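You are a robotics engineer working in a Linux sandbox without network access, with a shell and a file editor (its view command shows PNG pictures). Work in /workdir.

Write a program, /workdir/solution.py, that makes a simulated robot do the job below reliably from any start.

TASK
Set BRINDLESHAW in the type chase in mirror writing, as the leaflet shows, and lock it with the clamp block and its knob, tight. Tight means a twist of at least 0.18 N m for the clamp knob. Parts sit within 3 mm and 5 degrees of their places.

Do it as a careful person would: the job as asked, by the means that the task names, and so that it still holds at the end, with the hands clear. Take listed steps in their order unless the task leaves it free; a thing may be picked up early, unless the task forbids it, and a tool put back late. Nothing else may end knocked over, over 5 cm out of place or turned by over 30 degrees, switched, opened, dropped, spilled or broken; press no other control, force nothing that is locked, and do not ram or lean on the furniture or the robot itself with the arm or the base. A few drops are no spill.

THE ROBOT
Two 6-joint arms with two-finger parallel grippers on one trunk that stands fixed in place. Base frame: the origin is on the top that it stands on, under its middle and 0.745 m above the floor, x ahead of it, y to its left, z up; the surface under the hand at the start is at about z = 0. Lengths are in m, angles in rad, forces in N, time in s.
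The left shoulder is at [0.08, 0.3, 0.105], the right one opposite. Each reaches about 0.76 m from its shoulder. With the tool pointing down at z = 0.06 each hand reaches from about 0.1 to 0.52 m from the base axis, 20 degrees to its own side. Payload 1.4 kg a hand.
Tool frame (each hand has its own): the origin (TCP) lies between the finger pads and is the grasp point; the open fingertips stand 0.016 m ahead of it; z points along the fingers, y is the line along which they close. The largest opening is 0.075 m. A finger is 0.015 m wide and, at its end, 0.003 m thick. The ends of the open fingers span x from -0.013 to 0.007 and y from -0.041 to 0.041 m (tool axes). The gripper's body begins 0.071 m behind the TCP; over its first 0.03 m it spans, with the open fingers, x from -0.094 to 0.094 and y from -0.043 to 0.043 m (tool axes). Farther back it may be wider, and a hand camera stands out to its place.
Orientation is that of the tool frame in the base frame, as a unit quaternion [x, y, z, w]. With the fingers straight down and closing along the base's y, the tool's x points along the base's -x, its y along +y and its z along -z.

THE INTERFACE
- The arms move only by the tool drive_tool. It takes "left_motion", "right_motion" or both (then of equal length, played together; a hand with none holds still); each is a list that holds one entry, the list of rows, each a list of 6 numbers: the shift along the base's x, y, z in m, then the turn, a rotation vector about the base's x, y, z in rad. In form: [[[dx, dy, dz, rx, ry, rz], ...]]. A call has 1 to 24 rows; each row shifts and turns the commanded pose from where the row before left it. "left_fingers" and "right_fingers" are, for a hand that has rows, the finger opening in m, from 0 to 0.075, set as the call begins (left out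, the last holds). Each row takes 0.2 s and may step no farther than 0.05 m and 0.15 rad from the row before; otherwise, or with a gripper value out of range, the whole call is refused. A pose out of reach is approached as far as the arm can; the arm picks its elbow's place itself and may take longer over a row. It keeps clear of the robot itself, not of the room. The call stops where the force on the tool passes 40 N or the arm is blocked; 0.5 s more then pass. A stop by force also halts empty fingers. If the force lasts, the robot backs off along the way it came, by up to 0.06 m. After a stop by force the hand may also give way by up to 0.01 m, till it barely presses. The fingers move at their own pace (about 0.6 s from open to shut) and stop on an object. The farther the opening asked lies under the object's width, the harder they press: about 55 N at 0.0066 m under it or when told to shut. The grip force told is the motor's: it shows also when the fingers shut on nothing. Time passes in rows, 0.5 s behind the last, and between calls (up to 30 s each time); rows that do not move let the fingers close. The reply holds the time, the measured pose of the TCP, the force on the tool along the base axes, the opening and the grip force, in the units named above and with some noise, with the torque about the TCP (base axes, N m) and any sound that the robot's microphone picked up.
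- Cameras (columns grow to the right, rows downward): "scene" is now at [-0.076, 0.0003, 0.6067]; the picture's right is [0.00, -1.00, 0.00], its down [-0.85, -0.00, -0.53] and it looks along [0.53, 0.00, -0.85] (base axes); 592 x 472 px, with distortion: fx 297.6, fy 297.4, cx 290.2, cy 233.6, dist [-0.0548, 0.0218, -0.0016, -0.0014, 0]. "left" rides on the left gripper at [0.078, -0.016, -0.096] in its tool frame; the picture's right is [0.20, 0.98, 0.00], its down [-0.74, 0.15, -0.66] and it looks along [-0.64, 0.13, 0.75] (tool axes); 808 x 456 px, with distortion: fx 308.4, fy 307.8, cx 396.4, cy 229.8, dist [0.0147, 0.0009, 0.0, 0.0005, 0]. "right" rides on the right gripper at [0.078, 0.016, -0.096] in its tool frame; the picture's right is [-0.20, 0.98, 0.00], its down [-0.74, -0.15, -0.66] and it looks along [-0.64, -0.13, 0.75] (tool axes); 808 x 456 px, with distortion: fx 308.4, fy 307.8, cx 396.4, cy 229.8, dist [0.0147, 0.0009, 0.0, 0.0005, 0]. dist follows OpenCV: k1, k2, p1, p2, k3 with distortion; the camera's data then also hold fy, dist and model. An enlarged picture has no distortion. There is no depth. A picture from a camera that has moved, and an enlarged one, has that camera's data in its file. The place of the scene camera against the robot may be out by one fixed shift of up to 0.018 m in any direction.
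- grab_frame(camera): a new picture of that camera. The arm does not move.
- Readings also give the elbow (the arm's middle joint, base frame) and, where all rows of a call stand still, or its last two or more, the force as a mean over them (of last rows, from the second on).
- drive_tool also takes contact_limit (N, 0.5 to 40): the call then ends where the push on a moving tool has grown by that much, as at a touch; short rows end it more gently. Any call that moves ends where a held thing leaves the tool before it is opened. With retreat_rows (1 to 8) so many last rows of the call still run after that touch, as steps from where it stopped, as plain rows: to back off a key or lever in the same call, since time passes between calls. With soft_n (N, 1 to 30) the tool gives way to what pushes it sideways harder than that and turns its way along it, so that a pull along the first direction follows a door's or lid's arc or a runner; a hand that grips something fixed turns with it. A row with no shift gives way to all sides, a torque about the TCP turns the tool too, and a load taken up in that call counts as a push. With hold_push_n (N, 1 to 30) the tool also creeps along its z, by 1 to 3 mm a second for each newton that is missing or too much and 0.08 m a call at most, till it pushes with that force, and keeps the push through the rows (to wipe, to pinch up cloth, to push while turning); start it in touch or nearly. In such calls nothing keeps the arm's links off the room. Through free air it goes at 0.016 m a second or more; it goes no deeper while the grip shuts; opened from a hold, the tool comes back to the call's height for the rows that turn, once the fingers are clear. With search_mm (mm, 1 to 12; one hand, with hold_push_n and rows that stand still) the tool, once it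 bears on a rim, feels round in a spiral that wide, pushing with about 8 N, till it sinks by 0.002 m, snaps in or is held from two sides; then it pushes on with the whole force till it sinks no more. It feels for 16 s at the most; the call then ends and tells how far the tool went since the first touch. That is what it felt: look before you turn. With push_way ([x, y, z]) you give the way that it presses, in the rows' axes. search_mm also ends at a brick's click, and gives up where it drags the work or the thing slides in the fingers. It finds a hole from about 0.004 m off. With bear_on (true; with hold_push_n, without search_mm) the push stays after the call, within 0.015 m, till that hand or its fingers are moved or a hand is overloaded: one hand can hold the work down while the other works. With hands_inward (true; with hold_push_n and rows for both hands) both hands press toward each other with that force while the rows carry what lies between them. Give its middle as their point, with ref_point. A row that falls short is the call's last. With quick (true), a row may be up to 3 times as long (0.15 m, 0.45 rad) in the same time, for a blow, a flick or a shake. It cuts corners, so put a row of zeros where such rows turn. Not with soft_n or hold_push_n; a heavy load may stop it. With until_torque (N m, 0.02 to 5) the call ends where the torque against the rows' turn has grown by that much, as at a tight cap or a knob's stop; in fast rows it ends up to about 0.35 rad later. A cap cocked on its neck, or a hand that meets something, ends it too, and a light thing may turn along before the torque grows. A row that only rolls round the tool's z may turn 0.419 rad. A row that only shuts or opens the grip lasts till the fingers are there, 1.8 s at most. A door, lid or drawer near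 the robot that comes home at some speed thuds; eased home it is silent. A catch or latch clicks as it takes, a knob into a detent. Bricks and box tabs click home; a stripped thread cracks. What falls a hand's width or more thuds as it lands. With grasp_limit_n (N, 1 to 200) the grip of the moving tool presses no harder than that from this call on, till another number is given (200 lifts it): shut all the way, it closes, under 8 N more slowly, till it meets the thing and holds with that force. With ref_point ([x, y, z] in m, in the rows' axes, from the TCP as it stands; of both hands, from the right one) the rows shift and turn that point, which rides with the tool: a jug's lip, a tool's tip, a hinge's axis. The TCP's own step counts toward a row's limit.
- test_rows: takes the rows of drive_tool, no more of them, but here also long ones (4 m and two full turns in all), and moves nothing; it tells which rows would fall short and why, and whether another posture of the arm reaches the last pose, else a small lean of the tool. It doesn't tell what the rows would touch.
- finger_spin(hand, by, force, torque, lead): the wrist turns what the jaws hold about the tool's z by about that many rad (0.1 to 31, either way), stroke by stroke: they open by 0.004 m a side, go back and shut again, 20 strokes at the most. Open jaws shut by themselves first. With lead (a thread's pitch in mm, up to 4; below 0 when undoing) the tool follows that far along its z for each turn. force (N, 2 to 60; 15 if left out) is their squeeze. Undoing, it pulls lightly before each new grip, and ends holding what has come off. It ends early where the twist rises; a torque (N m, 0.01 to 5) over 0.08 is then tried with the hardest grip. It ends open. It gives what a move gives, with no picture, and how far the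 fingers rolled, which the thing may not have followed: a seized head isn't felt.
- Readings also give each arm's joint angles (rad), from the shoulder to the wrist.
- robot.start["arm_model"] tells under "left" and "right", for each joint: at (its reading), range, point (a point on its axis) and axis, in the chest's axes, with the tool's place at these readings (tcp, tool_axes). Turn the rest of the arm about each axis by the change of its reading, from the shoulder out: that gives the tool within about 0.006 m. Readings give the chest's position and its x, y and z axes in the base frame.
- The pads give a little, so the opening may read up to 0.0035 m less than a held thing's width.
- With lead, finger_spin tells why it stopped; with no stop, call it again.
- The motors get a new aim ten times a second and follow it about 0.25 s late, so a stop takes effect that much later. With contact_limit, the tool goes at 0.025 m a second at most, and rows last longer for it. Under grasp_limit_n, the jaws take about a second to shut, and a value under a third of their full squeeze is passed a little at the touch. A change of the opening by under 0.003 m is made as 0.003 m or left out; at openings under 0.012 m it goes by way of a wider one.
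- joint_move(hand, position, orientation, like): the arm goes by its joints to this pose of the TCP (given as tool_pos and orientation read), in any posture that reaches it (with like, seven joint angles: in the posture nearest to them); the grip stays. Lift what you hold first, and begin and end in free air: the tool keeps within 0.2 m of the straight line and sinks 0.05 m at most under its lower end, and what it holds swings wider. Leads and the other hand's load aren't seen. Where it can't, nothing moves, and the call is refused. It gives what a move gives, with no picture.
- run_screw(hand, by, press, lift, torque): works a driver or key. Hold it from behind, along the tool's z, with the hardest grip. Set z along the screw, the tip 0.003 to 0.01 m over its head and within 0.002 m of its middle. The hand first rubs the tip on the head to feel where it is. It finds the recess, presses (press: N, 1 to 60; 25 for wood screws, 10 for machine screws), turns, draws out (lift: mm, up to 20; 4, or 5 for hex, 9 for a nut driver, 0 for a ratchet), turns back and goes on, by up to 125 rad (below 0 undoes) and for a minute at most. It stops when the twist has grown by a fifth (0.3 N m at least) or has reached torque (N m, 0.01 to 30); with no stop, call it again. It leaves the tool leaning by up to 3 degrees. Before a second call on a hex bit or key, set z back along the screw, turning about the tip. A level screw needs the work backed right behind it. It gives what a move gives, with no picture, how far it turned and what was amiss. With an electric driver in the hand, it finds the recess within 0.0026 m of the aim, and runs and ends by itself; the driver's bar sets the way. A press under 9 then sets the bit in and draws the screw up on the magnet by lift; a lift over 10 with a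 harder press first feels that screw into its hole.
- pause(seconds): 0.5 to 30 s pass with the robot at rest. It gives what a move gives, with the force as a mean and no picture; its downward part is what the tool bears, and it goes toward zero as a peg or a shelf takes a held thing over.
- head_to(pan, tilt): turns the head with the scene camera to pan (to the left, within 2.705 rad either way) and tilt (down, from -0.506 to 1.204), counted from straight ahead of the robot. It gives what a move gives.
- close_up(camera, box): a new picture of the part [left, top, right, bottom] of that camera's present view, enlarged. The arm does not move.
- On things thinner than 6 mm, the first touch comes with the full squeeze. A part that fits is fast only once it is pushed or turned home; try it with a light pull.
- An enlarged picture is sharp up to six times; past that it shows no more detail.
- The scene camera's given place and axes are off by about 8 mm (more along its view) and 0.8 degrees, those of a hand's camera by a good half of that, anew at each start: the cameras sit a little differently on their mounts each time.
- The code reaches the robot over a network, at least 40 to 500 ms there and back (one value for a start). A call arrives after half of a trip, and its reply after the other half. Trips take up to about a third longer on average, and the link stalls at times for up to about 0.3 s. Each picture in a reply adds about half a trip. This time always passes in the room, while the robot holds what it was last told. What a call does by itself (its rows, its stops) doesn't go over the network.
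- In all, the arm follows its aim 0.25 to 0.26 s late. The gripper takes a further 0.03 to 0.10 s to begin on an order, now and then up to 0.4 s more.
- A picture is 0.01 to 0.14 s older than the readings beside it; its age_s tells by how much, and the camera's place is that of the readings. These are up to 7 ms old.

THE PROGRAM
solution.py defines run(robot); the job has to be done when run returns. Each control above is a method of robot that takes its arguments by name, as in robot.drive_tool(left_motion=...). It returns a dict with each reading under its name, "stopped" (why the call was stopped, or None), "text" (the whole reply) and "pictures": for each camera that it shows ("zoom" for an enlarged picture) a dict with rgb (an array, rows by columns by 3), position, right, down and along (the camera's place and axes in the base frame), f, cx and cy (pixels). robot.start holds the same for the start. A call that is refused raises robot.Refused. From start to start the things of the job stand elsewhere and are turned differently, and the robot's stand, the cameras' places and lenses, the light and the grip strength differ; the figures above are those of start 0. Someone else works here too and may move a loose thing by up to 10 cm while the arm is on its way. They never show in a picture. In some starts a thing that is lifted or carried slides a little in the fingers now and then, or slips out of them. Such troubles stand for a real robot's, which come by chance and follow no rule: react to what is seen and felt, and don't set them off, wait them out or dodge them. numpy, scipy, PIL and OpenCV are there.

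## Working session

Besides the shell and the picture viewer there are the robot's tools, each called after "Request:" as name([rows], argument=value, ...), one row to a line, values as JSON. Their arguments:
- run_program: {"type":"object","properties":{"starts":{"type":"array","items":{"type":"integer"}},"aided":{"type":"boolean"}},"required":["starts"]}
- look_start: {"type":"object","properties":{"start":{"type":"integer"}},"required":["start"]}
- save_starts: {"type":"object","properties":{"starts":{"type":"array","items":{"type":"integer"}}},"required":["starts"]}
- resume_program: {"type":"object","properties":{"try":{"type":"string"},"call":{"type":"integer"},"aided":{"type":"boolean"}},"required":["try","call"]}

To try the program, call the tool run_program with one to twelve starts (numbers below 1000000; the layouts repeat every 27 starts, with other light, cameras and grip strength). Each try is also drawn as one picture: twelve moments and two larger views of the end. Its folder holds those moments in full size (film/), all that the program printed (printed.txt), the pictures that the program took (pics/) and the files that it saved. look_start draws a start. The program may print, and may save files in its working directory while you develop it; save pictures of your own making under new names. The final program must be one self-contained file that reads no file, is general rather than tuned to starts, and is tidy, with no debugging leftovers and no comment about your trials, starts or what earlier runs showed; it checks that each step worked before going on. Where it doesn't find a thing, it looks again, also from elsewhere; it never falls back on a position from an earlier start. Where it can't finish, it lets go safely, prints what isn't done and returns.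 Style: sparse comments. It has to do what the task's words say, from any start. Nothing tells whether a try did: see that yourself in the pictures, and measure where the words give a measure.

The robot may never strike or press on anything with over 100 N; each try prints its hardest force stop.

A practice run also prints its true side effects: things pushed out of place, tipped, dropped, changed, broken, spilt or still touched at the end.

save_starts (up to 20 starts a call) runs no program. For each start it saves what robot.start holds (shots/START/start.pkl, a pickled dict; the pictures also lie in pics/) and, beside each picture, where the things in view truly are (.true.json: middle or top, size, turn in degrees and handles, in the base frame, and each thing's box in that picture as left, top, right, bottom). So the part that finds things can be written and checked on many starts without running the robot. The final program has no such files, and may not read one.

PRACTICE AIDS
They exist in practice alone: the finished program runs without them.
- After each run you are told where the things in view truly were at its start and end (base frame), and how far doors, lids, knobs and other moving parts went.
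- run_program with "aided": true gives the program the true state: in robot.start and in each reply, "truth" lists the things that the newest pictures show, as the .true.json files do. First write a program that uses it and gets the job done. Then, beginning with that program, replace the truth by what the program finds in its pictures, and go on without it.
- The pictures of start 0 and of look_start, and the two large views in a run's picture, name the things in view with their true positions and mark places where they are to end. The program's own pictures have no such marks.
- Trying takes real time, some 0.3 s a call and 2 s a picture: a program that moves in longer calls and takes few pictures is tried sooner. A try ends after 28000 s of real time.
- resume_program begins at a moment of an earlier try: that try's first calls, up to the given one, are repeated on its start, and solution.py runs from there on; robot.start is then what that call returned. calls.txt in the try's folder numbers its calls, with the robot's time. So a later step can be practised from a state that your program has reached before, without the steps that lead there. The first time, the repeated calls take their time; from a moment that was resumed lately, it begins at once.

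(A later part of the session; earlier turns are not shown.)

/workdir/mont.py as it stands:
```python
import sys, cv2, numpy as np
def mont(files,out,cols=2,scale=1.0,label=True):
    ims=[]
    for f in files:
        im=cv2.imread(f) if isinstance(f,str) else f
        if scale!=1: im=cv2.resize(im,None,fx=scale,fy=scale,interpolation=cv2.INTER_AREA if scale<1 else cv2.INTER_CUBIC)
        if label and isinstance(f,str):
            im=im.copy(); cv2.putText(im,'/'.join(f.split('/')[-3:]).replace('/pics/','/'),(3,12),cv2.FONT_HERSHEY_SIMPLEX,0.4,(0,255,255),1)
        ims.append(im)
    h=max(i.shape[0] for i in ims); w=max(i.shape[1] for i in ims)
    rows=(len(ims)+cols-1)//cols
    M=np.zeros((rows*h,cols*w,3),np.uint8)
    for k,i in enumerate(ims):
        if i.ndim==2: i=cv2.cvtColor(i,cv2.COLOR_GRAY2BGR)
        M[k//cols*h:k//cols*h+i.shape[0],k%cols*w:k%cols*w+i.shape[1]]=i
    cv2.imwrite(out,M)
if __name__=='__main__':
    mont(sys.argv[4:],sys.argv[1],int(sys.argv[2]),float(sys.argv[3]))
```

```bash
cd /workdir; grep -v "truth\|verify\|NEW\|contrast" runs/012_start0/notes.txt | awk '$1>87' | grep -v "settle\|held\|follow" | cut -c1-150; echo; grep -v "truth\|verify\|NEW\|contrast" runs/012_start3/notes.txt | awk '$1>60' | grep -v "settle\|held\|follow" | cut -c1-150
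```

```text
88 IN CHASE [-7.2  0.1 15.9 -0.2 -0.1 -0.0] [-0.3  0.2  0.7]
90 IN CHASE [-7.1  0.3  0.2  0.3 -0.6 -0.1] [0.6 2.1 4.3]
93 IN CHASE [-5.5  0.5  0.6  0.4  0.7  0.1] [1.9 3.9 1.6]
97 IN CHASE [-1.8  0.5  0.7  0.2  0.7  0.2] [0.3 4.2 0.6]
101 IN CHASE [-1.0  0.4  0.7  0.3  1.1 -0.0] [1.1 4.0 2.0]
105 IN CHASE [-0.4  0.4 -0.1  0.0  2.2  0.1] [0.4 3.6 1.6]
109 SET B 0.6 95 [ 0.1  0.3  0.1 -0.2  0.7  0.2]
109 direct R left 0.6 [0.0 2.8 0.0]
109 route right 0 30 0.025
111 route left 0 19 0.025
117 at grasp [-0.4 -1.1 -0.1  0.1  0.1 -0.1]
118 gripped 0.02 54.5
120 grip low, front 11.9 2.3
120 route left 0 16 0.025
129 IN CHASE [-10.2  -1.0  14.3  -0.4   1.4  -0.3] [-0.2  0.2  0.9]
133 IN CHASE [-8.2 -0.6 13.7 -0.3  0.6 -0.5] [0.7 0.5 0.6]
135 IN CHASE [-8.0  0.1  0.4 -0.2  1.0  0.4] [0.2 0.5 0.1]
138 IN CHASE [-4.5  0.1 -0.4 -0.1  0.7  0.1] [-2.1  2.2 -0.7]
142 IN CHASE [ 2.2 -0.2  0.1  0.3 -2.6  0.1] [-2.0  4.4 -1.2]
146 IN CHASE [-2.8  0.3 -0.0 -0.1  3.2  0.8] [-0.3  2.5 -1.7]
150 IN CHASE [ 0.7  0.1 -0.5  0.2  0.4  0.4] [-0.9  3.1 -0.3]
154 SET R 0.66 80 [ 0.7 -0.0 -0.4  0.0 -0.7  0.3]
154 direct I left 0.6 [0.0 2.8 0.0]
154 route left 0 19 0.025
163 at grasp [-0.5 -0.6  0.4 -0.1 -0.2  0.0]
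164 gripped 0.02 54.3
166 grip low, front 10.8 -1.1
166 route left 0 27 0.025
175 direct I right 0 [3.1 0.0 0.0]
175 route left 0 26 0.025
177 route right 0 29 0.025
185 at grasp [-0.4  0.3  0.5  0.2  0.0 -0.0]
186 gripped 0.0198 54.6
188 grip low, front 9.6 1.0
188 route right 0 14 0.025
195 IN CHASE [-5.6  0.1 15.2 -0.4 -0.1  0.3] [0.5 1.8 0.7]
200 IN CHASE [-7.0 -0.7 12.3  0.1 -0.2 -0.1] [0.5 0.4 0.2]
204 IN CHASE [-8.0  0.4 16.4 -0.0  0.1 -0.1] [ 0.4 -0.2  1.3]
206 IN CHASE [-8.9  0.1  1.3  0.1  1.2  0.3] [0.3 0.0 1.2]
209 IN CHASE [-2.0  0.1  1.3  0.3  0.3  0.0] [-0.2  2.0  0.2]
213 IN CHASE [-1.1  0.5  1.1  0.3  0.2 -0.0] [-1.2  3.6  1.4]
217 IN CHASE [-1.8  0.5  1.2  0.3  1.3  0.3] [-0.4  5.3  1.4]
221 IN CHASE [-0.8  0.7  0.0  0.4 -1.1  0.1] [-0.7  4.7  2.0]
225 SET I 0.53 47 [ 0.1  0.2 -0.2  0.0  0.3 -0.1]
225 relay block right 0.65 [0.0 2.8 0.0] 1.51 [320.0   0.0]
225 route right 0 13 0.025
234 at grasp [-1.0 -0.9 -1.1 -0.0  0.1  0.1]
235 gripped 0.0202 54.3
237 grip low, front 8.0 19.2
237 route right 0 31 0.025
240 route right 0 4 0.025
242 route right 0 3 0.025
244 route right 0 15 0.025
252 direct block right 1.03 [ 3.1 -0.0 -0.5]
252 route right 1 57 0.025
266 at grasp [-0.1  0.3  0.2  0.0 -0.0 -0.1]
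267 gripped 0.0202 53.9
269 grip low, front 11.4 22.0
269 route right 1 43 0.022
279 IN CHASE [ 1.7 -1.0 23.6 -0.2  0.3 -0.2] [0.9 2.7 0.3]
284 IN CHASE [ 0.6 -0.7 27.3 -0.1 -0.4 -0.1] [ 0.7  2.1 -0.1]
289 IN CHASE [ 1.7  0.0 27.3 -0.3  1.6 -0.1] [1.0 4.0 1.0]
289 TROUBLE out of the right arm's reach
290 grip low, front 15.1 23.5
290 route right 1 27 0.021
293 route right 0 30 0.025
296 route right 0 10 0.025
298 route right 0 16 0.025
306 direct block right 0.97 [ 3.1 -0.0 -0.5]
306 route right 0 2 0.025
318 at grasp [ 0.5  0.8 -1.8 -0.1  0.1  0.1]
319 gripped 0.02 54.2
321 grip low, front 12.8 21.7
321 route right 0 21 0.023
330 IN CHASE [ 1.8 -0.8 25.0 -0.0 -0.5 -0.2] [1.3 5.8 0.8]
335 IN CHASE [ 0.6 -0.8 29.3 -0.1 -0.0  0.1] [1.7 4.2 0.3]
338 IN CHASE [-0.1 -0.1 30.5 -0.2  0.1 -0.1] [1.5 4.6 0.2]
340 IN CHASE [ 0.8  0.6 20.0  0.0 -0.3 -0.1] [1.3 4.4 1.0]
342 IN CHASE [ 0.7  0.3  1.0  0.1  0.1 -0.1] [1.7 5.6 0.7]
346 SET block 0.84 80 [0.1 0.4 0.7 0.2 0.2 0.0]
346 route right 0 33 0.024
348 route left 0 31 0.025
355 at grasp [ 0.2 -0.3 -0.3 -0.1 -0.0 -0.2]
356 gripped 0.0267 48.3
358 TROUBLE no place to put knob down
359 TROUBLE no place to put knob down
359 TROUBLE no place to put knob down
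359 TROUBLE no place to put knob down
359 TROUBLE no place to put knob down
359 TROUBLE no place to put knob down
359 TROUBLE no place to put knob down
359 TROUBLE no place to put knob down
359 route left 0 31 0.025

69 direct B right 0.6 [0.0 2.8 0.0]
69 route right 0 22 0.025
78 at grasp [ 0.5 -1.1  0.5 -0.1  0.1 -0.1]
79 gripped 0.02 54.3
81 grip low, front 11.6 2.4
81 route right 0 16 0.025
90 IN CHASE [-8.7  0.6 15.3  0.0  0.8  0.0] [ 0.2 -0.8  0.8]
92 IN CHASE [-7.1 -0.8 -0.4 -0.6 -2.1  0.2] [0.4 0.6 0.0]
95 IN CHASE [-2.3 -0.5 -0.0 -0.5  1.8  0.3] [-3.1 -3.5 -1.1]
99 IN CHASE [-0.4 -0.4  0.6 -0.2  0.0  0.5] [-2.9 -2.8 -1.1]
103 SET B 0.7 84 [-2.8  0.3 -0.1 -0.1 -0.5  0.3]
103 direct R left 0 [3.1 0.0 0.0]
103 route right 0 27 0.025
105 route left 0 24 0.025
114 at grasp [-0.3  1.0 -0.3  0.0  0.2  0.0]
115 gripped 0.02 53.9
117 grip low, front 11.4 1.5
117 route left 0 46 0.025
127 IN CHASE [-8.5  2.1 15.5  0.4 -0.4 -0.3] [0.3 0.3 1.4]
130 IN CHASE [-8.5  0.1 14.6 -0.6  1.3  0.4] [0.0 0.7 0.6]
132 IN CHASE [-8.2  0.3  0.2  0.3  0.9  0.1] [-0.3  1.4  0.2]
135 IN CHASE [-4.1 -0.2 -0.4  0.2  0.1  0.0] [-0.3 -3.0  0.0]
139 IN CHASE [-0.9  0.0 -0.6  0.3  0.4 -0.1] [-1.5 -2.7  0.1]
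143 IN CHASE [-1.2  0.3 -0.8  0.1  0.5 -0.1] [-0.8 -2.5  0.8]
147 IN CHASE [-1.3  0.1 -0.7  0.2  0.9 -0.2] [-0.2 -1.9  0.3]
151 SET R 0.51 59 [ 0.3  0.3  0.2 -0.1  0.8 -0.2]
151 direct I left 0 [3.1 0.0 0.0]
151 route left 0 43 0.025
163 at grasp [-0.4  0.8  0.2 -0.1 -0.2 -0.0]
164 gripped 0.02 55.1
166 grip low, front 10.9 1.5
166 route left 0 42 0.025
175 IN CHASE [-7.7  0.9 15.5  0.3 -0.5 -0.4] [ 1.2 -0.1  1.4]
178 IN CHASE [-8.3  0.0 14.8  0.4  0.1 -0.3] [0.3 0.4 1.0]
180 IN CHASE [-9.6  0.1  0.9 -0.0  3.1  0.1] [0.4 0.2 0.2]
183 IN CHASE [-3.6  0.1 -3.8  0.3 -0.3  0.2] [ 0.1 -0.2  2.7]
187 IN CHASE [-3.8 -0.4 -2.9  0.4  0.9 -0.7] [-0.8 -5.1 -0.9]
191 IN CHASE [-4.2 -0.5 -2.8  0.2  1.5 -0.6] [-1.3 -4.5 -0.2]
195 IN CHASE [-4.4 -0.1 -2.6  0.2  2.4 -0.9] [-1.8 -4.4 -0.1]
199 SET I 0.42 64 [-0.4  1.6 -0.4 -0.7  0.7  0.4]
199 direct block right 0.6 [0.0 2.8 0.0]
199 route left 0 27 0.025
201 route right 0 23 0.025
209 at grasp [-0.6  0.9 -0.8 -0.2 -0.0  0.2]
210 gripped 0.02 54.6
212 grip low, front 11.8 21.8
212 route right 0 14 0.025
220 IN CHASE [-0.8 -0.8 29.8  0.3  0.8  0.2] [ 0.6 -0.9  2.8]
223 IN CHASE [ 0.0  0.3 29.2  0.1  0.1 -0.2] [ 0.5 -0.8  0.3]
225 IN CHASE [-1.1 -0.1 18.6 -0.1  0.4 -0.3] [0.9 0.2 0.5]
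227 IN CHASE [ 1.0 -0.2  1.4 -0.5 -0.3 -0.1] [-0.3 -0.6  5.5]
231 SET block 0.9 74 [ 1.0 -0.0  1.1 -0.3 -0.0 -0.2]
231 direct knob right 0.01 [3.1 0.0 0.0]
231 TROUBLE no free way for the right arm
231 direct knob right 0.01 [3.1 0.0 0.0]
231 TROUBLE no free way for the right arm
231 direct knob right 0.01 [3.1 0.0 0.0]
231 TROUBLE no free way for the right arm
231 direct knob right 0.01 [3.1 0.0 0.0]
231 TROUBLE no free way for the right arm
231 direct knob right 0.01 [3.1 0.0 0.0]
231 TROUBLE no free way for the right arm
231 direct knob right 0.01 [3.1 0.0 0.0]
231 TROUBLE no free way for the right arm
231 direct knob right 0.01 [3.1 0.0 0.0]
231 TROUBLE no free way for the right arm
231 direct knob right 0.01 [3.1 0.0 0.0]
231 TROUBLE no free way for the right arm
231 route right 0 31 0.025
```

View /workdir/runs/012_start0/film.png

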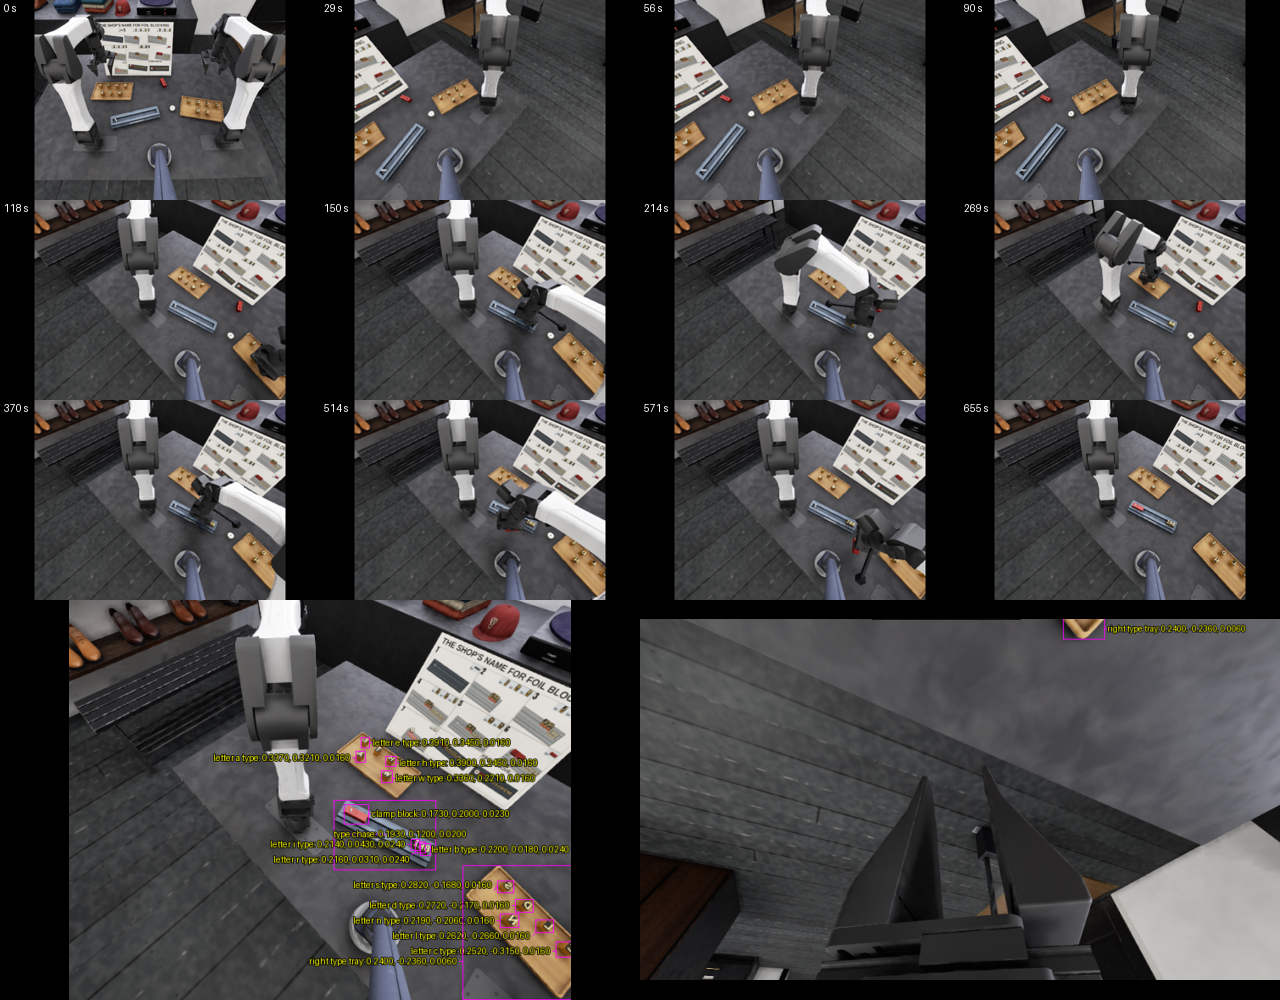

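```bash
cd /workdir; ls v | head -80; ls runs; cat src/track.py src/view.py
```

```text
a.png
b.png
c.png
002_start0
003_start0
004_start0
005_start0
006_start17
006_start3
006_start8
007_start17
007_start3
008_start3
009_start17
009_start3
010_start27
010_start28
010_start29
010_start30
010_start31
010_start32
010_start33
010_start34
010_start35
010_start36
010_start38
010_start39
011_start18
011_start29
011_start33
012_start0
012_start3


# Edge samples are rows of (point, tangent, colour change to the tangent's left; zeros for any change).
def edge(a, b, step, change=(0, 0, 0), trim=0.0008):
    a, b = np.asarray(a, float), np.asarray(b, float)
    length = np.linalg.norm(b - a)
    n = max(int((length - 2 * trim) / step), 0) + 1
    way = (b - a) / length
    s = (np.arange(n) + 0.5) / n * (length - 2 * trim) + trim
    return np.column_stack([a + s[:, None] * way, np.tile(np.r_[way, change], (n, 1))])


def shadowed(points, eye, boxes):
    hit = np.zeros(len(points), bool)
    for frame, low, high in boxes:
        back = inv(frame)
        p = apply(back, points)
        d = apply(back, eye) - p
        d[np.abs(d) < 1e-9] = 1e-9
        a, b = (np.asarray(low) - p) / d, (np.asarray(high) - p) / d
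        near, far = np.minimum(a, b).max(1), np.maximum(a, b).min(1)
        hit |= (near < far) & (far > 0) & (near < 1)
    return hit


def shifted(t, d, pivot):
    """The pose t after a small shift and turn d, in its own axes and about pivot."""
    m = rot(d[3:])
    return t @ pose(d[:3] + pivot - m @ pivot, m)


def difference(a, b, pivot):
    d = inv(a) @ b
    return np.r_[apply(d, pivot) - pivot, rotvec(d)]


class Scan:
    """Edge strength across each model edge, and how the edges move with the pose."""
    STEP, GRAIN = 0.5, 0.06

    def __init__(self, view, model, t, pivot, cov, widest):
        seen = inv(view.eye) @ t
        e = model(inv(seen)[:3, 3])
        p = apply(seen, e[:, :3])
        uv = view.pixels(p)
        keep = view.inside(uv, 4) & (p[:, 2] > 0.03)
        if keep.any():
            keep &= view.sample(uv[None], view.hidden)[0] < 0.5
        e, p, uv = e[keep], p[keep], uv[keep]
        self.count, self.edges, self.uv = len(e), e, uv
        if not self.count:
            return
        grad = np.stack([view.pixels(p + 1e-5 * seen[:3, k]) - uv for k in range(3)], -1) / 1e-5
        along = np.einsum("nik,nk->ni", grad, e[:, 3:6])
        along /= np.linalg.norm(along, axis=1, keepdims=True) + 1e-9
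        self.normal = np.column_stack([along[:, 1], -along[:, 0]])
        g = np.einsum("ni,nik->nk", self.normal, grad)
        self.jac = np.column_stack([g, np.cross(e[:, :3] - pivot, g)])
        spread = np.sqrt(np.einsum("ni,ij,nj->n", self.jac, cov, self.jac))
        self.half = int(np.clip(3 * np.percentile(spread, 80), 3, widest) / self.STEP) + 4
        s = np.arange(-self.half, self.half + 1) * self.STEP
        line = uv[:, None] + self.normal[:, None] * s[:, None]
        colour = sum(view.sample(line + along[:, None] * k, view.root) for k in (-1.5, 0, 1.5)) / 3
        change = gaussian_filter1d(colour, 1.6, axis=1, order=1, mode="nearest") / self.STEP
        signed = np.maximum(np.einsum("nsc,nc->ns", change, e[:, 6:9]), 0)
        self.strength = np.where(e[:, 6:9].any(1)[:, None], signed, np.linalg.norm(change, axis=2) / 1.7)
        self.strength *= view.inside(line, 2)
        a, b, c = self.strength[:, :-2], self.strength[:, 1:-1], self.strength[:, 2:]
        self.peak = np.where((b > a) & (b >= c), b * b / (b * b + self.GRAIN ** 2), 0)
        self.peak[self.peak < 0.25] = 0
        self.offset = s[1:-1] + self.STEP * 0.5 * (a - c) / np.minimum(a - 2 * b + c, -1e-6)
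        self.peak *= np.sqrt(b / (maximum_filter1d(b, 11, axis=1) + 1e-6))

    def field(self, blur):
        s = (np.arange(self.peak.shape[1]) - self.half + 1) * self.STEP
        out = np.zeros_like(self.peak)
        rows = np.arange(self.count)
        for j in np.argsort(-self.peak, axis=1)[:, :8].T:
            bump = np.exp(-0.5 * ((s - self.offset[rows, j][:, None]) / blur) ** 2)
            out = np.maximum(out, self.peak[rows, j][:, None] * bump)
        return out

    def score(self, field, d):
        j = np.rint(d @ self.jac.T / self.STEP).astype(int) + self.half - 1
        return field[np.arange(self.count), np.clip(j, 0, field.shape[1] - 1)].sum(1)

    def match(self, d, blur):
        miss = self.offset - (self.jac @ d)[:, None]
        w = self.peak * np.exp(-0.5 * np.minimum((miss / blur) ** 2, 60))
        j = w.argmax(1)
        rows = np.arange(self.count)
        return miss[rows, j], w[rows, j]


Fit = namedtuple("Fit", "pose info pull support count")


def track(views, model, t, cov, pivot=(0, 0, 0), widest=30, rounds=3):
    """Fits a model's edges to pictures, from the pose t with covariance cov."""
    pivot = np.asarray(pivot, float)
    rng = np.random.default_rng(0)
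    first, prior, open_cov = t, np.linalg.inv(cov), cov
    for turn in range(rounds):
        scans = [s for s in (Scan(v, model, t, pivot, open_cov, widest) for v in views) if s.count]
        count = sum(s.count for s in scans)
        if count < 8:
            return Fit(first, np.zeros((6, 6)), np.zeros(6), 0.0, count)
        gone = difference(first, t, pivot)
        worth = min(1.0, 40 / count)
        best, cloud = np.zeros(6), open_cov
        for _ in range(7):
            spread = np.median(np.concatenate([np.einsum("ni,ij,nj->n", s.jac, cloud, s.jac) for s in scans])) ** 0.5
            if spread < 0.7:
                break
            d = best + rng.standard_normal((700, 6)) @ np.linalg.cholesky(cloud).T
            d[0] = best
            value = worth * sum(s.score(s.field(max(0.9, 0.35 * spread)), d) for s in scans)
            value -= 0.15 * np.einsum("ni,ij,nj->n", d + gone, prior, d + gone)
            top = d[np.argsort(-value)[:30]]
            best = top[:4].mean(0)
            cloud = 0.85 * (top - best).T @ (top - best) / len(top) + 0.1 * cloud
        if turn < rounds - 1:
            fields = [s.field(1.0) for s in scans]
            steps = np.linspace(-3, 3, 121)[:, None]
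            for way in np.diag(np.sqrt(np.diag(open_cov))):
                d = best + steps * way
                value = worth * sum(s.score(f, d) for s, f in zip(scans, fields))
                best = d[np.argmax(value - 0.15 * np.einsum("ni,ij,nj->n", d + gone, prior, d + gone))]
        for blur in (2.0, 1.5, 1.2, 1.0, 0.8, 0.8):
            info, pull, support = np.zeros((6, 6)), np.zeros(6), 0.0
            for s in scans:
                miss, w = s.match(best, blur)
                info += (s.jac.T * w) @ s.jac * worth / 0.25
                pull += s.jac.T @ (w * miss) * worth / 0.25
                support += w.sum()
            best = best + np.linalg.solve(info + prior, pull - prior @ (best + gone))
        t = shifted(t, best, pivot)
        open_cov = np.linalg.inv(info / 300 + prior) + 0.15 * np.diag(np.diag(cov)) * (turn == 0)
    return Fit(t, info, prior @ difference(first, t, pivot), support / count, count)


class View:
    """A picture, seen from where its camera is believed to be."""

    def __init__(self, pic, camera):
        self.camera = camera
        self.rgb = np.asarray(pic["rgb"], np.float32)
        self.root = np.sqrt(self.rgb + 8)
        self.h, self.w = self.rgb.shape[:2]
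        self.f = np.array([pic["f"], pic.get("fy", pic["f"])])
        self.c = np.array([pic["cx"], pic["cy"]])
        self.dist = np.array(pic.get("dist", np.zeros(5)), float)
        self.hidden = np.zeros((self.h, self.w), np.float32)

    @property
    def eye(self):
        return self.camera.eye

    def pixels(self, p):
        z = np.maximum(p[..., 2], 1e-3)
        x, y = p[..., 0] / z, p[..., 1] / z
        k1, k2, p1, p2 = self.dist[:4]
        r = np.minimum(x * x + y * y, 4.0)
        g = 1 + k1 * r + k2 * r * r
        return np.stack([x * g + 2 * p1 * x * y + p2 * (r + 2 * x * x),
                         y * g + p1 * (r + 2 * y * y) + 2 * p2 * x * y], -1) * self.f + self.c

    def project(self, p):
        return self.pixels(apply(inv(self.eye), p))

    def on_level(self, uv, z):
        k = np.array([[self.f[0], 0, self.c[0]], [0, self.f[1], self.c[1]], [0, 0, 1]])
        xy = cv2.undistortPoints(np.asarray(uv, float).reshape(-1, 1, 2), k, self.dist).reshape(-1, 2)
        eye = self.eye
        d = np.column_stack([xy, np.ones(len(xy))]) @ eye[:3, :3].T
        return eye[:3, 3] + d * ((z - eye[2, 3]) / np.minimum(d[:, 2], -1e-3))[:, None]

    def inside(self, uv, margin=0.0):
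        u, v = uv[..., 0], uv[..., 1]
        return (u > margin) & (u < self.w - 1 - margin) & (v > margin) & (v < self.h - 1 - margin)

    def sample(self, uv, image):
        uv = np.clip(uv, -1e4, 1e4).astype(np.float32)
        return cv2.remap(image, uv[..., 0], uv[..., 1], cv2.INTER_LINEAR)

    def colours(self, points, blur=0.0):
        """The colours at a grid of points in the room, and which of them are in view."""
        uv = self.project(points)
        rgb = cv2.GaussianBlur(self.rgb, (0, 0), blur) if blur > 0.5 else self.rgb
        return self.sample(uv, rgb), self.inside(uv, 1) & (self.sample(uv, self.hidden) < 0.5)

    def hide(self, solids):
        uv = np.stack(np.meshgrid(np.arange(2, self.w, 5), np.arange(2, self.h, 5)), -1)
        hit = shadowed(self.on_level(uv, 0.02), self.eye[:3, 3], solids).reshape(uv.shape[:2])
        self.hidden = np.maximum(self.hidden, cv2.resize(hit.astype(np.float32), (self.w, self.h)))
```

```bash
cd /workdir; sed -n 60,204p src/models.py; cat src/find.py
```

```text
def faces_eye(e, eye):
    return (eye[1] - e[:, 1]) * e[:, 3] - (eye[0] - e[:, 0]) * e[:, 4] > 0


def box_edges(size, eye, step, outline, crease):
    """Edges of a box on the origin: outline(face) and crease(face, neighbour) give their colour change."""
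    half, middle, out = np.asarray(size) / 2, np.array([0, 0, size[2] / 2]), []
    faces = [(k, s) for k in range(3) for s in (1, -1)]
    shown = {(k, s): s * (eye[k] - middle[k]) - half[k] > 0.04 * np.linalg.norm(eye) for k, s in faces}
    for k, s in (f for f in faces if shown[f]):
        for j, u in (f for f in faces if f[0] != k):
            change = crease((k, s), (j, u)) if shown[j, u] else outline((k, s))
            if change is not None:
                way = np.cross(u * np.eye(3)[j], s * np.eye(3)[k])
                centre = middle + (s * np.eye(3)[k] + u * np.eye(3)[j]) * half
                out.append(edge(centre - way * half, centre + way * half, step, change))
    return np.vstack(out) if out else np.zeros((0, 9))


@lru_cache(None)
def glyph(letter):
    parts = [np.array([p.split(",") for p in part.split()], float) * 0.1 * MM for part in GLYPHS[letter].split("|")]
    return [clockwise(p)[::-1 if k else 1] for k, p in enumerate(parts)]


@lru_cache(None)
def glyph_ink(letter):
    ink = np.zeros((260, 260), np.uint8)
    cv2.fillPoly(ink, [np.rint((p / MM * 10 + 130) * 8).astype(np.int32) for p in glyph(letter)], 1, shift=3)
    return ink


@lru_cache(None)
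def glyph_rim(letter):
    return np.vstack([loop(p, FACE, 1.8 * MM, DARKER, 0.5 * MM) for p in glyph(letter)])


def letter_edges(letter, eye):
    size = (WIDTH[letter], DEPTH, SHOULDER)
    body = box_edges(size, eye, 1.8 * MM, lambda f: WARMER if f == (2, 1) else OFF_BRASS,
                     lambda f, g: WARMER if f == (2, 1) else None)
    if eye[2] < FACE + 0.2 * np.linalg.norm(eye):
        return body
    rim = glyph_rim(letter).copy()
    rim[faces_eye(rim, eye), 2] = SHOULDER
    e = np.vstack([rim, body])
    # Keep the samples whose outer side is not covered by the raised letter.
    p = e[:, :3] + 0.35 * MM * np.column_stack([-e[:, 4], e[:, 3], np.zeros(len(e))])
    free = np.ones(len(e), bool)
    for z in np.linspace(SHOULDER, FACE, 4):
        q = p + (eye - p) * ((z - p[:, 2]) / (eye[2] - p[:, 2]))[:, None]
        j = np.clip(np.rint(q[:, :2] / MM * 10 + 130).astype(int), 0, 259)
        free &= glyph_ink(letter)[j[:, 1], j[:, 0]] == 0
    return e[free]


def block_edges(eye):
    e = box_edges(BLOCK, eye, 2.5 * MM, lambda f: OFF_RED, lambda f, g: ANY if f > g else None)
    if min(eye[2], BLOCK[2] - eye[2]) > 0:
        return e
    above = eye[2] > 0
    return np.vstack([e, loop(ring(HOLE_X, HOLE_R, 20)[::-1 if above else 1], BLOCK[2] * above, 1, (-1, 0, 0))])


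def post_edges(x, radius, low, high, eye, step):
    way = np.array([eye[0] - x, eye[1], 0]) / (math.hypot(eye[0] - x, eye[1]) + 1e-9)
    side = np.array([-way[1], way[0], 0]) * radius
    a, b = np.array([x, 0, low]), np.array([x, 0, high])
    return np.vstack([edge(b + side, a + side, step, DARKER), edge(a - side, b - side, step, DARKER)])


def knob_edges(eye):
    star = ring(0, 1.0, 2 * KNOB_TEETH) * np.tile([KNOB_R, KNOB_ROOT], KNOB_TEETH)[:, None]
    top, foot = loop(star, KNOB_H, 1, DARKER), loop(star, KNOB_NECK, 1, DARKER)
    toward = eye[:2] / (np.linalg.norm(eye[:2]) + 1e-9)
    foot = foot[faces_eye(foot, eye) & (foot[:, :2] @ toward > 0.6 * KNOB_R)]
    return np.vstack([top, foot, loop(ring(0, KNOB_BORE, 20)[::-1], KNOB_H, 1, DARKER)])


def stud_edges(eye, low=FLOOR):
    return np.vstack([post_edges(STUD_X, STUD_R * 0.95, low + MM, STUD_TOP - MM, eye, 1.5 * MM),
                      loop(ring(STUD_X, 2 * MM, 10), STUD_TOP, 1, ANY)])


@lru_cache(None)
def chase_rims():
    def rim(a, b, z, change, inward=False):
        c = oblong(a, b)[::-1 if inward else 1]
        return np.vstack([edge((*p, z), (*q, z), 1.6 * MM if p[0] == q[0] else 5 * MM, change)
                          for p, q in zip(c, np.roll(c, -1, 0))])
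    base = rim(CHASE_END, CHASE_SIDE, FLOOR, OFF_BLUE)
    return (base[np.abs(base[:, 1]) > WALL_OUT + MM], rim(CHASE_END, WALL_OUT, WALL_TOP, OFF_BLUE),
            rim(CHANNEL_END + BEVEL, WALL_IN + BEVEL, WALL_TOP, ANY, True),
            rim(CHANNEL_END, WALL_IN, WALL_TOP - BEVEL, DARKER, True))


def chase_edges(eye):
    base, wall, upper, lower = chase_rims()
    walls = [(np.eye(4), (-CHASE_END, -WALL_OUT - MM, FLOOR), (CHASE_END, WALL_OUT + MM, WALL_TOP))]
    bevel = np.column_stack([-lower[:, 4], lower[:, 3], np.ones(len(lower))])
    return np.vstack([base[~shadowed(base[:, :3], eye, walls)], wall, upper,
                      lower[((eye - lower[:, :3]) * bevel).sum(1) > 0], stud_edges(eye)])


def card_edges(eye):
    corners = apply(CARD_FACE, np.array([(-0.5, 0, 0), (-0.5, 0, 1), (0.5, 0, 1), (0.5, 0, 0)]) * (CARD_WIDTH, 0, CARD_SLANT))
    return np.vstack([edge(a, b, 0.01, DARKER) for a, b in zip(corners, np.roll(corners, -1, 0))])


def edges_of(name, eye):
    if name in WIDTH:
        return letter_edges(name, eye)
    return {"block": block_edges, "knob": knob_edges, "chase": chase_edges, "card": card_edges}[name](eye)


# A finger in the tool frame, y counted outward from its pad.
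TIP, PAD_FRONT, PAD_BACK, BACK_SLOPE = 15.5 * MM, 5.3 * MM, -5.1 * MM, 0.84
FINGER_HULLS = np.array([
    [(6.5, -0.3, 15.8), (6.5, 3.2, 15), (-5.3, -0.3, 15.6), (-5.3, 3.2, 15), (6.5, 0, -8), (6.5, 7.3, -8),
     (-25, 0, -8), (-25, 8, -8)],
    [(6.5, 0, -8), (6.5, 7.3, -8), (-25, 0, -8), (-25, 8, -8), (7, 0, -64), (7, 26, -56), (-62, 0, -52),
     (-62, 30, -56)]]) * MM


def nominal_lens(hand):
    s = SIDE[hand]
    along, right = np.array([-0.6432, 0.1332 * s, 0.7540]), np.array([0.2026 * s, 0.9793, 0])
    u, _, v = np.linalg.svd(np.column_stack([right, np.cross(along, right), along]))
    return pose((0.0783, -0.0162 * s, -0.0961), u @ v)


def finger_edges(opening):
    lines = (((6.4, 3.17, 12.5), (6.4, 5.9, -2.7), 1.1), ((-4.3, 0.03, 15.3), (4.5, 0.03, 15.5), 1.5),
             ((-21.3, 0.03, -4.0), (-6.7, 0.03, 13.2), 2.2), ((6.4, 1.2, 14.65), (6.4, 2.8, 14.65), 0.5))
    return np.vstack([edge(*[np.array((x * MM, s * (opening / 2 + y * MM), z * MM)) for x, y, z in (a, b)],
                           step * MM, ANY, 0) for a, b, step in lines for s in (1, -1)])


def finger_mask(view, tool, opening):
    mask = np.zeros((view.h, view.w), np.float32)
    shapes = [hull * (1, s, 1) + (0, s * opening / 2, 0) for hull in FINGER_HULLS for s in (1, -1)]
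    shapes.append(np.array([(x, y, z) for x in (-0.09, 0.012) for y in (-0.06, 0.06) for z in (-0.056, -0.08)]))
    for shape in shapes:
        cv2.fillConvexPoly(mask, cv2.convexHull(np.rint(view.project(apply(tool, shape))).astype(np.int32)), 1.0)
    return cv2.dilate(mask, np.ones((5, 5)))


class Ground:
    """A picture laid flat on one level of the room."""

    def __init__(self, view, z, step, middle=(0.1, 0.0), half=0.76, slant=2.6):
        self.step, self.low = step, np.asarray(middle[:2]) - half
        s = np.arange(int(2 * half / step) + 1) * step
        x, y = np.meshgrid(self.low[0] + s, self.low[1] + s)
        shrink = step * view.f[0] / max(view.eye[2, 3], 0.05)
        self.rgb, self.seen = view.colours(np.stack([x, y, np.full_like(x, z)], -1), 0.3 * shrink)
        self.seen &= np.hypot(x - view.eye[0, 3], y - view.eye[1, 3]) < slant * view.eye[2, 3]

    def tint(self, weights):
        return self.rgb @ np.float32(weights) / (self.rgb.sum(2) + 40)

    def usual(self, feature):
        return np.median(feature[self.seen]) if self.seen.any() else 0.0

    def peaks(self, feature, inner, outer, turns, least):
        """Poses at which a feature (0 to 1) fills an oblong and is missing from a larger one around it."""
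        s = np.arange(-int(math.hypot(*outer) / self.step) - 1, int(math.hypot(*outer) / self.step) + 2) * self.step
        x, y = np.meshgrid(s, s)
        feature = np.float32(np.where(self.seen, np.clip(feature, 0, 1), 0.25))
        best, turn = np.full(feature.shape, -1, np.float32), np.zeros(feature.shape)
        for a in np.arange(turns) * math.pi / turns:
            u, v = np.abs(x * math.cos(a) + y * math.sin(a)), np.abs(y * math.cos(a) - x * math.sin(a))
            core, gap, whole = (np.clip(np.minimum(p - u, q - v) / self.step + 0.5, 0, 1)
                                for p, q in (inner, np.add(inner, outer) / 2, outer))
            kernel = core / core.sum() - (whole - gap) / (whole - gap).sum()
            score = cv2.filter2D(feature, -1, np.float32(kernel))
            turn[score > best] = a
            best = np.maximum(best, score)
        found = []
        while len(found) < 3 and best.max() > least:
            i, j = np.unravel_index(best.argmax(), best.shape)
            found.append((float(best[i, j]), pose((*(self.low + self.step * np.array([j, i])), 0), (0, 0, turn[i, j]))))
            cv2.circle(best, (int(j), int(i)), len(s) // 2, -1, -1)
        return found


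def spot_block(view):
    g = Ground(view, 0.015, 3 * MM)
    return g.peaks((g.tint((1, -2, 1)) - 0.06) / 0.07, (0.031, 0.013), (0.047, 0.031), 24, 0.45)


def spot_knob(view):
    g = Ground(view, KNOB_H, 2.5 * MM)
    around = cv2.morphologyEx(np.where(g.seen, g.rgb.max(2), 255), cv2.MORPH_OPEN, np.ones((19, 19)))
    light = np.log((g.rgb.min(2) + 10) / (np.maximum(around, g.usual(g.rgb.min(2))) + 10))
    return g.peaks((light - 0.15) / 0.3, (0.011, 0.011), (0.027, 0.027), 4, 0.65)


def spot_chase(view):
    g = Ground(view, 0.02, 4 * MM)
    blue = g.tint((-1, 0, 1))
    return g.peaks((blue - g.usual(blue) - 0.008) / 0.028, (0.124, 0.033), (0.15, 0.058), 45, 0.4)


def spot_card(view):
    light = cv2.morphologyEx(view.rgb.min(2), cv2.MORPH_CLOSE, np.ones((15, 15)))
    white = max(np.percentile(light[view.hidden < 0.5], 97), 140)
    light = np.clip((light / white - 0.68) / 0.14, 0, 1) * (1 - view.hidden) + 0.4 * view.hidden
    rim = np.array([(u, 0, v) for u in np.linspace(-1, 1, 9) for v in np.linspace(-1, 1, 7) if max(abs(u), abs(v)) == 1])
    half = np.array([CARD_WIDTH, 0, CARD_SLANT]) / 2
    rng = np.random.default_rng(0)
    bearing, far = rng.uniform(-math.pi, math.pi, 20000), rng.uniform(0.35, 0.85, 20000)
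    tries = np.column_stack([far * np.cos(bearing), far * np.sin(bearing), bearing + rng.uniform(-2.4, -0.7, 20000)])
    for margin in (0.03, 0.02, 0.015, 0.01, 0.007, 0.005):
        p = apply(CARD_FACE, np.vstack([rim * (half - margin), rim * (half + margin)]) + (0, 0, half[2]))
        xy = (p[:, 0] + 1j * p[:, 1]) * np.exp(1j * tries[:, 2:]) + tries[:, :1] + 1j * tries[:, 1:2]
        uv = view.project(np.stack([xy.real, xy.imag, np.broadcast_to(p[:, 2], xy.shape)], -1))
        value = np.where(view.inside(uv), view.sample(uv, light), 0.4)
        score = value[:, :len(rim)].mean(1) - value[:, len(rim):].mean(1)
        best = tries[np.argsort(-score)[:40]]
        tries = np.repeat(best, 60, 0) + rng.standard_normal((2400, 3)) * margin * np.array([0.6, 0.6, 3])
    return [(score.max(), pose((*best[0, :2], 0), (0, 0, best[0, 2])))] if score.max() > 0.3 else []


def spot_warm(view):
    """Middles and sizes of the patches of wood or brass, the largest first."""
    g = Ground(view, 0.015, 3 * MM)
    warm = g.tint((1, 0, -1))
    mask = g.seen & (warm > min(g.usual(warm), 0.05) + 0.09) & (g.tint((1, -2, 1)) < 0.07) & (g.rgb.max(2) > 70)
    _, _, stats, _ = cv2.connectedComponentsWithStats(cv2.morphologyEx(np.uint8(mask), cv2.MORPH_CLOSE, np.ones((7, 7))))
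    return [(np.r_[g.low + g.step * (box[:2] + box[2:4] / 2), 0.015], g.step * box[2:4].max() / 2)
            for box in sorted(stats[1:], key=lambda box: -box[4]) if box[4] >= 12]


@lru_cache(None)
def type_patterns():
    x, y = np.meshgrid(np.arange(-14.0, 15), np.arange(-14.0, 15))
    names, inks, masks = [], [], []
    for letter in GLYPHS:
        ink = cv2.GaussianBlur(np.float32(glyph_ink(letter)), (0, 0), 7)
        for a in np.radians(np.arange(0, 360, 7.5)):
            u, v = x * math.cos(a) + y * math.sin(a), y * math.cos(a) - x * math.sin(a)
            mask = (np.abs(u) < WIDTH[letter] / MM / 2 - 0.3) & (np.abs(v) < DEPTH / MM / 2 - 0.7)
            shape = cv2.remap(ink, np.float32(10 * u + 130), np.float32(10 * v + 130), cv2.INTER_LINEAR)
            shape = (shape - shape[mask].mean()) * mask
            names.append((letter, a))
            inks.append(shape.ravel() / np.linalg.norm(shape))
            masks.append(mask.ravel())
    return names, np.float32(inks).T, np.float32(masks).T


def read_type(view, z, middle, half):
    """The letters that stand face up on the level z around a point: (score, letter, pose), the surest first."""
    g = Ground(view, z + FACE, MM, middle, half + 0.02, 1.5)
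    red, blue = np.sqrt(g.rgb[..., 0] + 10), np.sqrt(g.rgb[..., 2] + 10)
    ink = cv2.morphologyEx(blue, cv2.MORPH_TOPHAT, cv2.getStructuringElement(cv2.MORPH_ELLIPSE, (7, 7))) * g.seen
    dense = cv2.GaussianBlur(ink, (0, 0), 4.5)
    dense[:20], dense[-20:], dense[:, :20], dense[:, -20:] = 0, 0, 0, 0
    tops = np.argwhere((dense == cv2.dilate(dense, np.ones((13, 13)))) & (dense > 1.15))
    names, inks, masks = type_patterns()
    found = []
    for i, j in sorted(tops, key=lambda p: -dense[tuple(p)])[:14]:
        score = 1.0
        for image in (ink, red - 11):
            cuts = np.lib.stride_tricks.sliding_window_view(image[i - 19:i + 20, j - 19:j + 20], (29, 29)).reshape(121, -1)
            energy = np.maximum(cuts ** 2 @ masks - (cuts @ masks) ** 2 / masks.sum(0), 0)
            match = np.maximum(cuts @ inks, 1e-3)
            score = score * match / np.sqrt(energy + 100) * (match / match.max()) ** 0.3
        k, n = np.unravel_index(score.argmax(), score.shape)
        i, j = i + k // 11 - 5, j + k % 11 - 5
        if g.seen[i - 14:i + 15, j - 14:j + 15].ravel()[masks[:, n] > 0].mean() > 0.9:
            found.append((score[k, n], names[n][0], pose((*(g.low + MM * np.array([j, i])), z), (0, 0, names[n][1]))))
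    return sorted(found, key=lambda f: -f[0])
```

```bash
cd /workdir; ls runs/002_start0/pics runs/003_start0/pics | head -60; cat src/e1.py
```

```text
runs/002_start0/pics:
000_left.json
000_left.png
000_right.json
000_right.png
000_scene.json
000_scene.png
001_zoom.json
001_zoom.png
002_zoom.json
002_zoom.png
003_zoom.json
003_zoom.png
004_zoom.json
004_zoom.png
005_zoom.json
005_zoom.png
006_zoom.json
006_zoom.png
007_zoom.json
007_zoom.png
008_zoom.json
008_zoom.png
009_zoom.json
009_zoom.png
011_zoom.json
011_zoom.png
012_zoom.json
012_zoom.png
013_zoom.json
013_zoom.png
014_zoom.json
014_zoom.png

runs/003_start0/pics:
000_left.json
000_left.png
000_right.json
000_right.png
000_scene.json
000_scene.png
067_left.json
067_left.png


def run(robot):
    L, R = Arm(robot, "left"), Arm(robot, "right")
    L.line(down(0.34, 0.27, 0.09))
    L.frame()
    for w in (0.075, 0.05, 0.03, 0.0):
        L.grip(w, 6); L.frame(); L.zoom((270, 130, 530, 280))
    L.grip(0.075)
    for t in [down(0.2, 0.12, 0.1, 0.26), down(0.19, 0.14, 0.07, -1.31), down(0.172, 0.2, 0.07, -1.31), down(0.21, 0.04, 0.07, -1.31)]:
        L.joint(t)
        print(inverse("left", L.T) - L.q, L.q)
        L.frame(); L.zoom((300, 60, 500, 173)); L.zoom((300, 160, 500, 273))
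    L.joint(down(0.172, 0.2, 0.12, 0.5)); L.joint(down(0.18, 0.2, 0.06, 0.5, -0.3))
    L.frame(); L.zoom((300, 100, 500, 213))
    L.joint(down(0.3, 0.3, 0.12, 0.))
    R.joint(down(0.241, -0.1, 0.08, 0.5)); print(inverse("right", R.T) - R.q, R.q)
    R.joint(down(0.241, -0.074, 0.04, 0.5)); R.frame(); R.zoom((330, 130, 470, 210))
    R.joint(down(0.241, -0.1, 0.08, 0.5));R.joint(down(0.41, -0.04, 0.08, 0.5, -0.2));R.joint(down(0.41, -0.04, 0.05, 0.5, -0.2)); R.frame(); R.zoom((300, 100, 500, 213))
    R.joint(down(0.3, -0.2, 0.08, 0.5));R.joint(down(0.219, -0.206, 0.06, 1.38)); R.frame(); R.zoom((330, 110, 470, 190))
    R.joint(down(0.219, -0.206, 0.06, -1.76)); R.frame(); R.zoom((330, 110, 470, 190))
```

```bash
cd /workdir; python3 mont.py v/a.png 3 0.8 runs/002_start0/pics/00[1-9]_zoom.png
```

```text
(no output)
```

View /workdir/v/a.png

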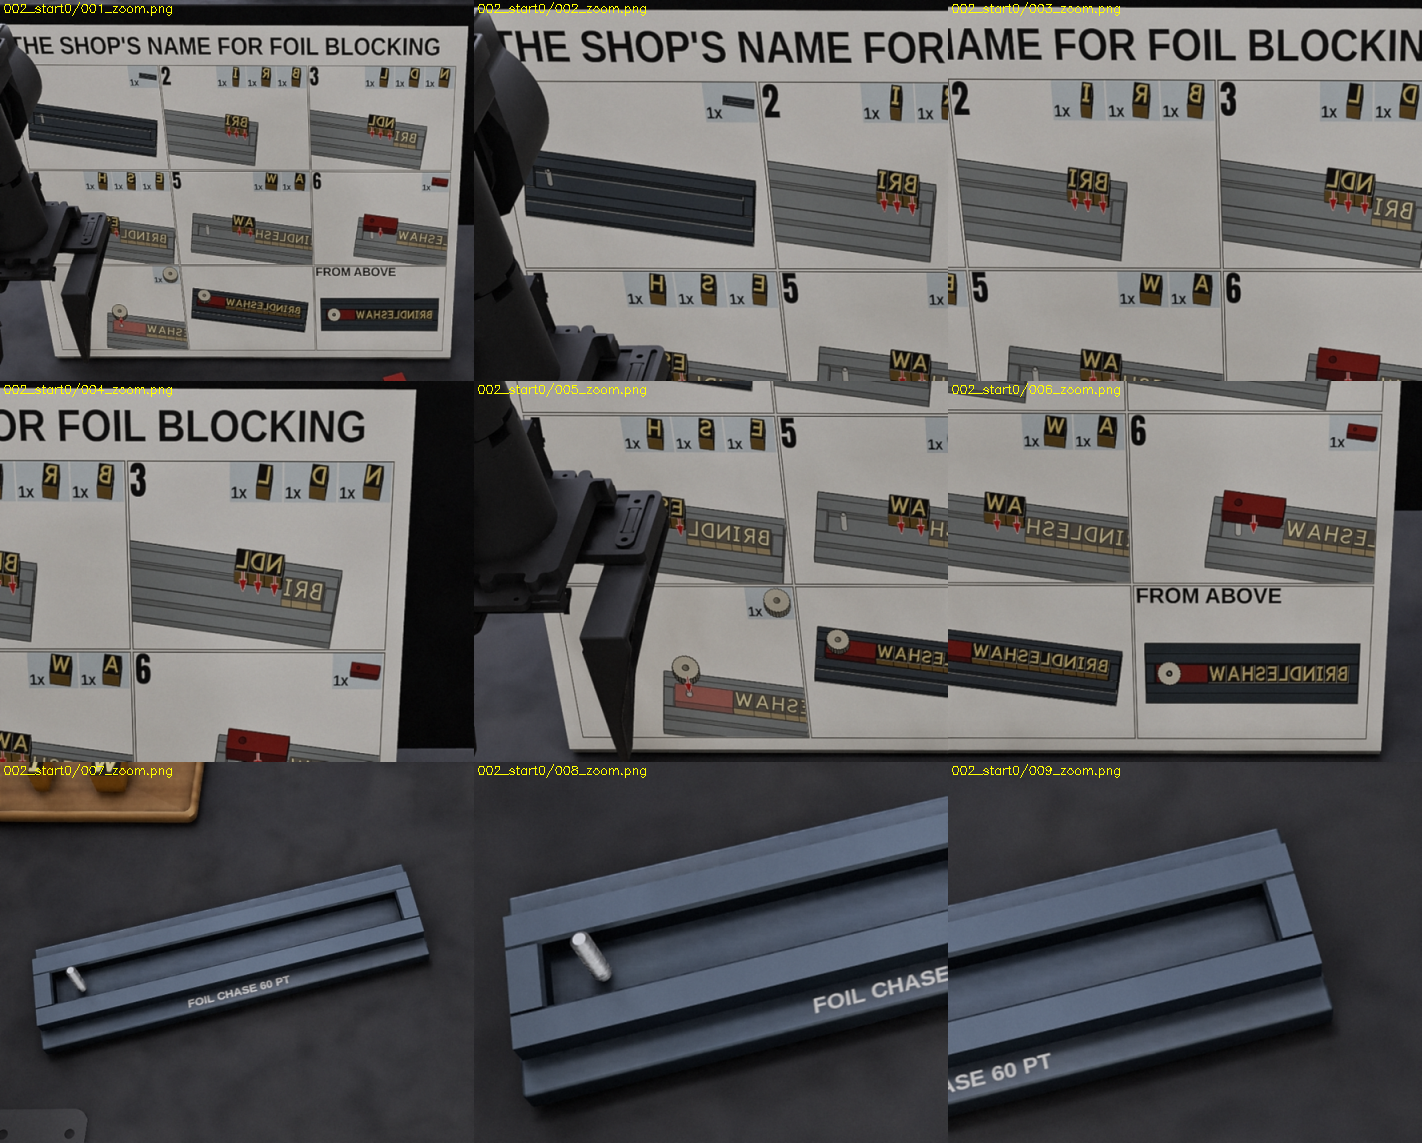

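```bash
cd /workdir; cat > an19.py <<'E'
import cv2,numpy as np
im=cv2.imread('runs/002_start0/pics/006_zoom.png'); print(im.shape)
c=im[315:420,235:525]
cv2.imwrite('v/a.png',cv2.resize(c,None,fx=5,fy=5,interpolation=cv2.INTER_CUBIC))
E
python3 an19.py; ls shots | head -30
```

```text
(476, 592, 3)
0
1
11
12
13
14
15
16
17
18
19
2
3
4
5
6
7
8
9
```

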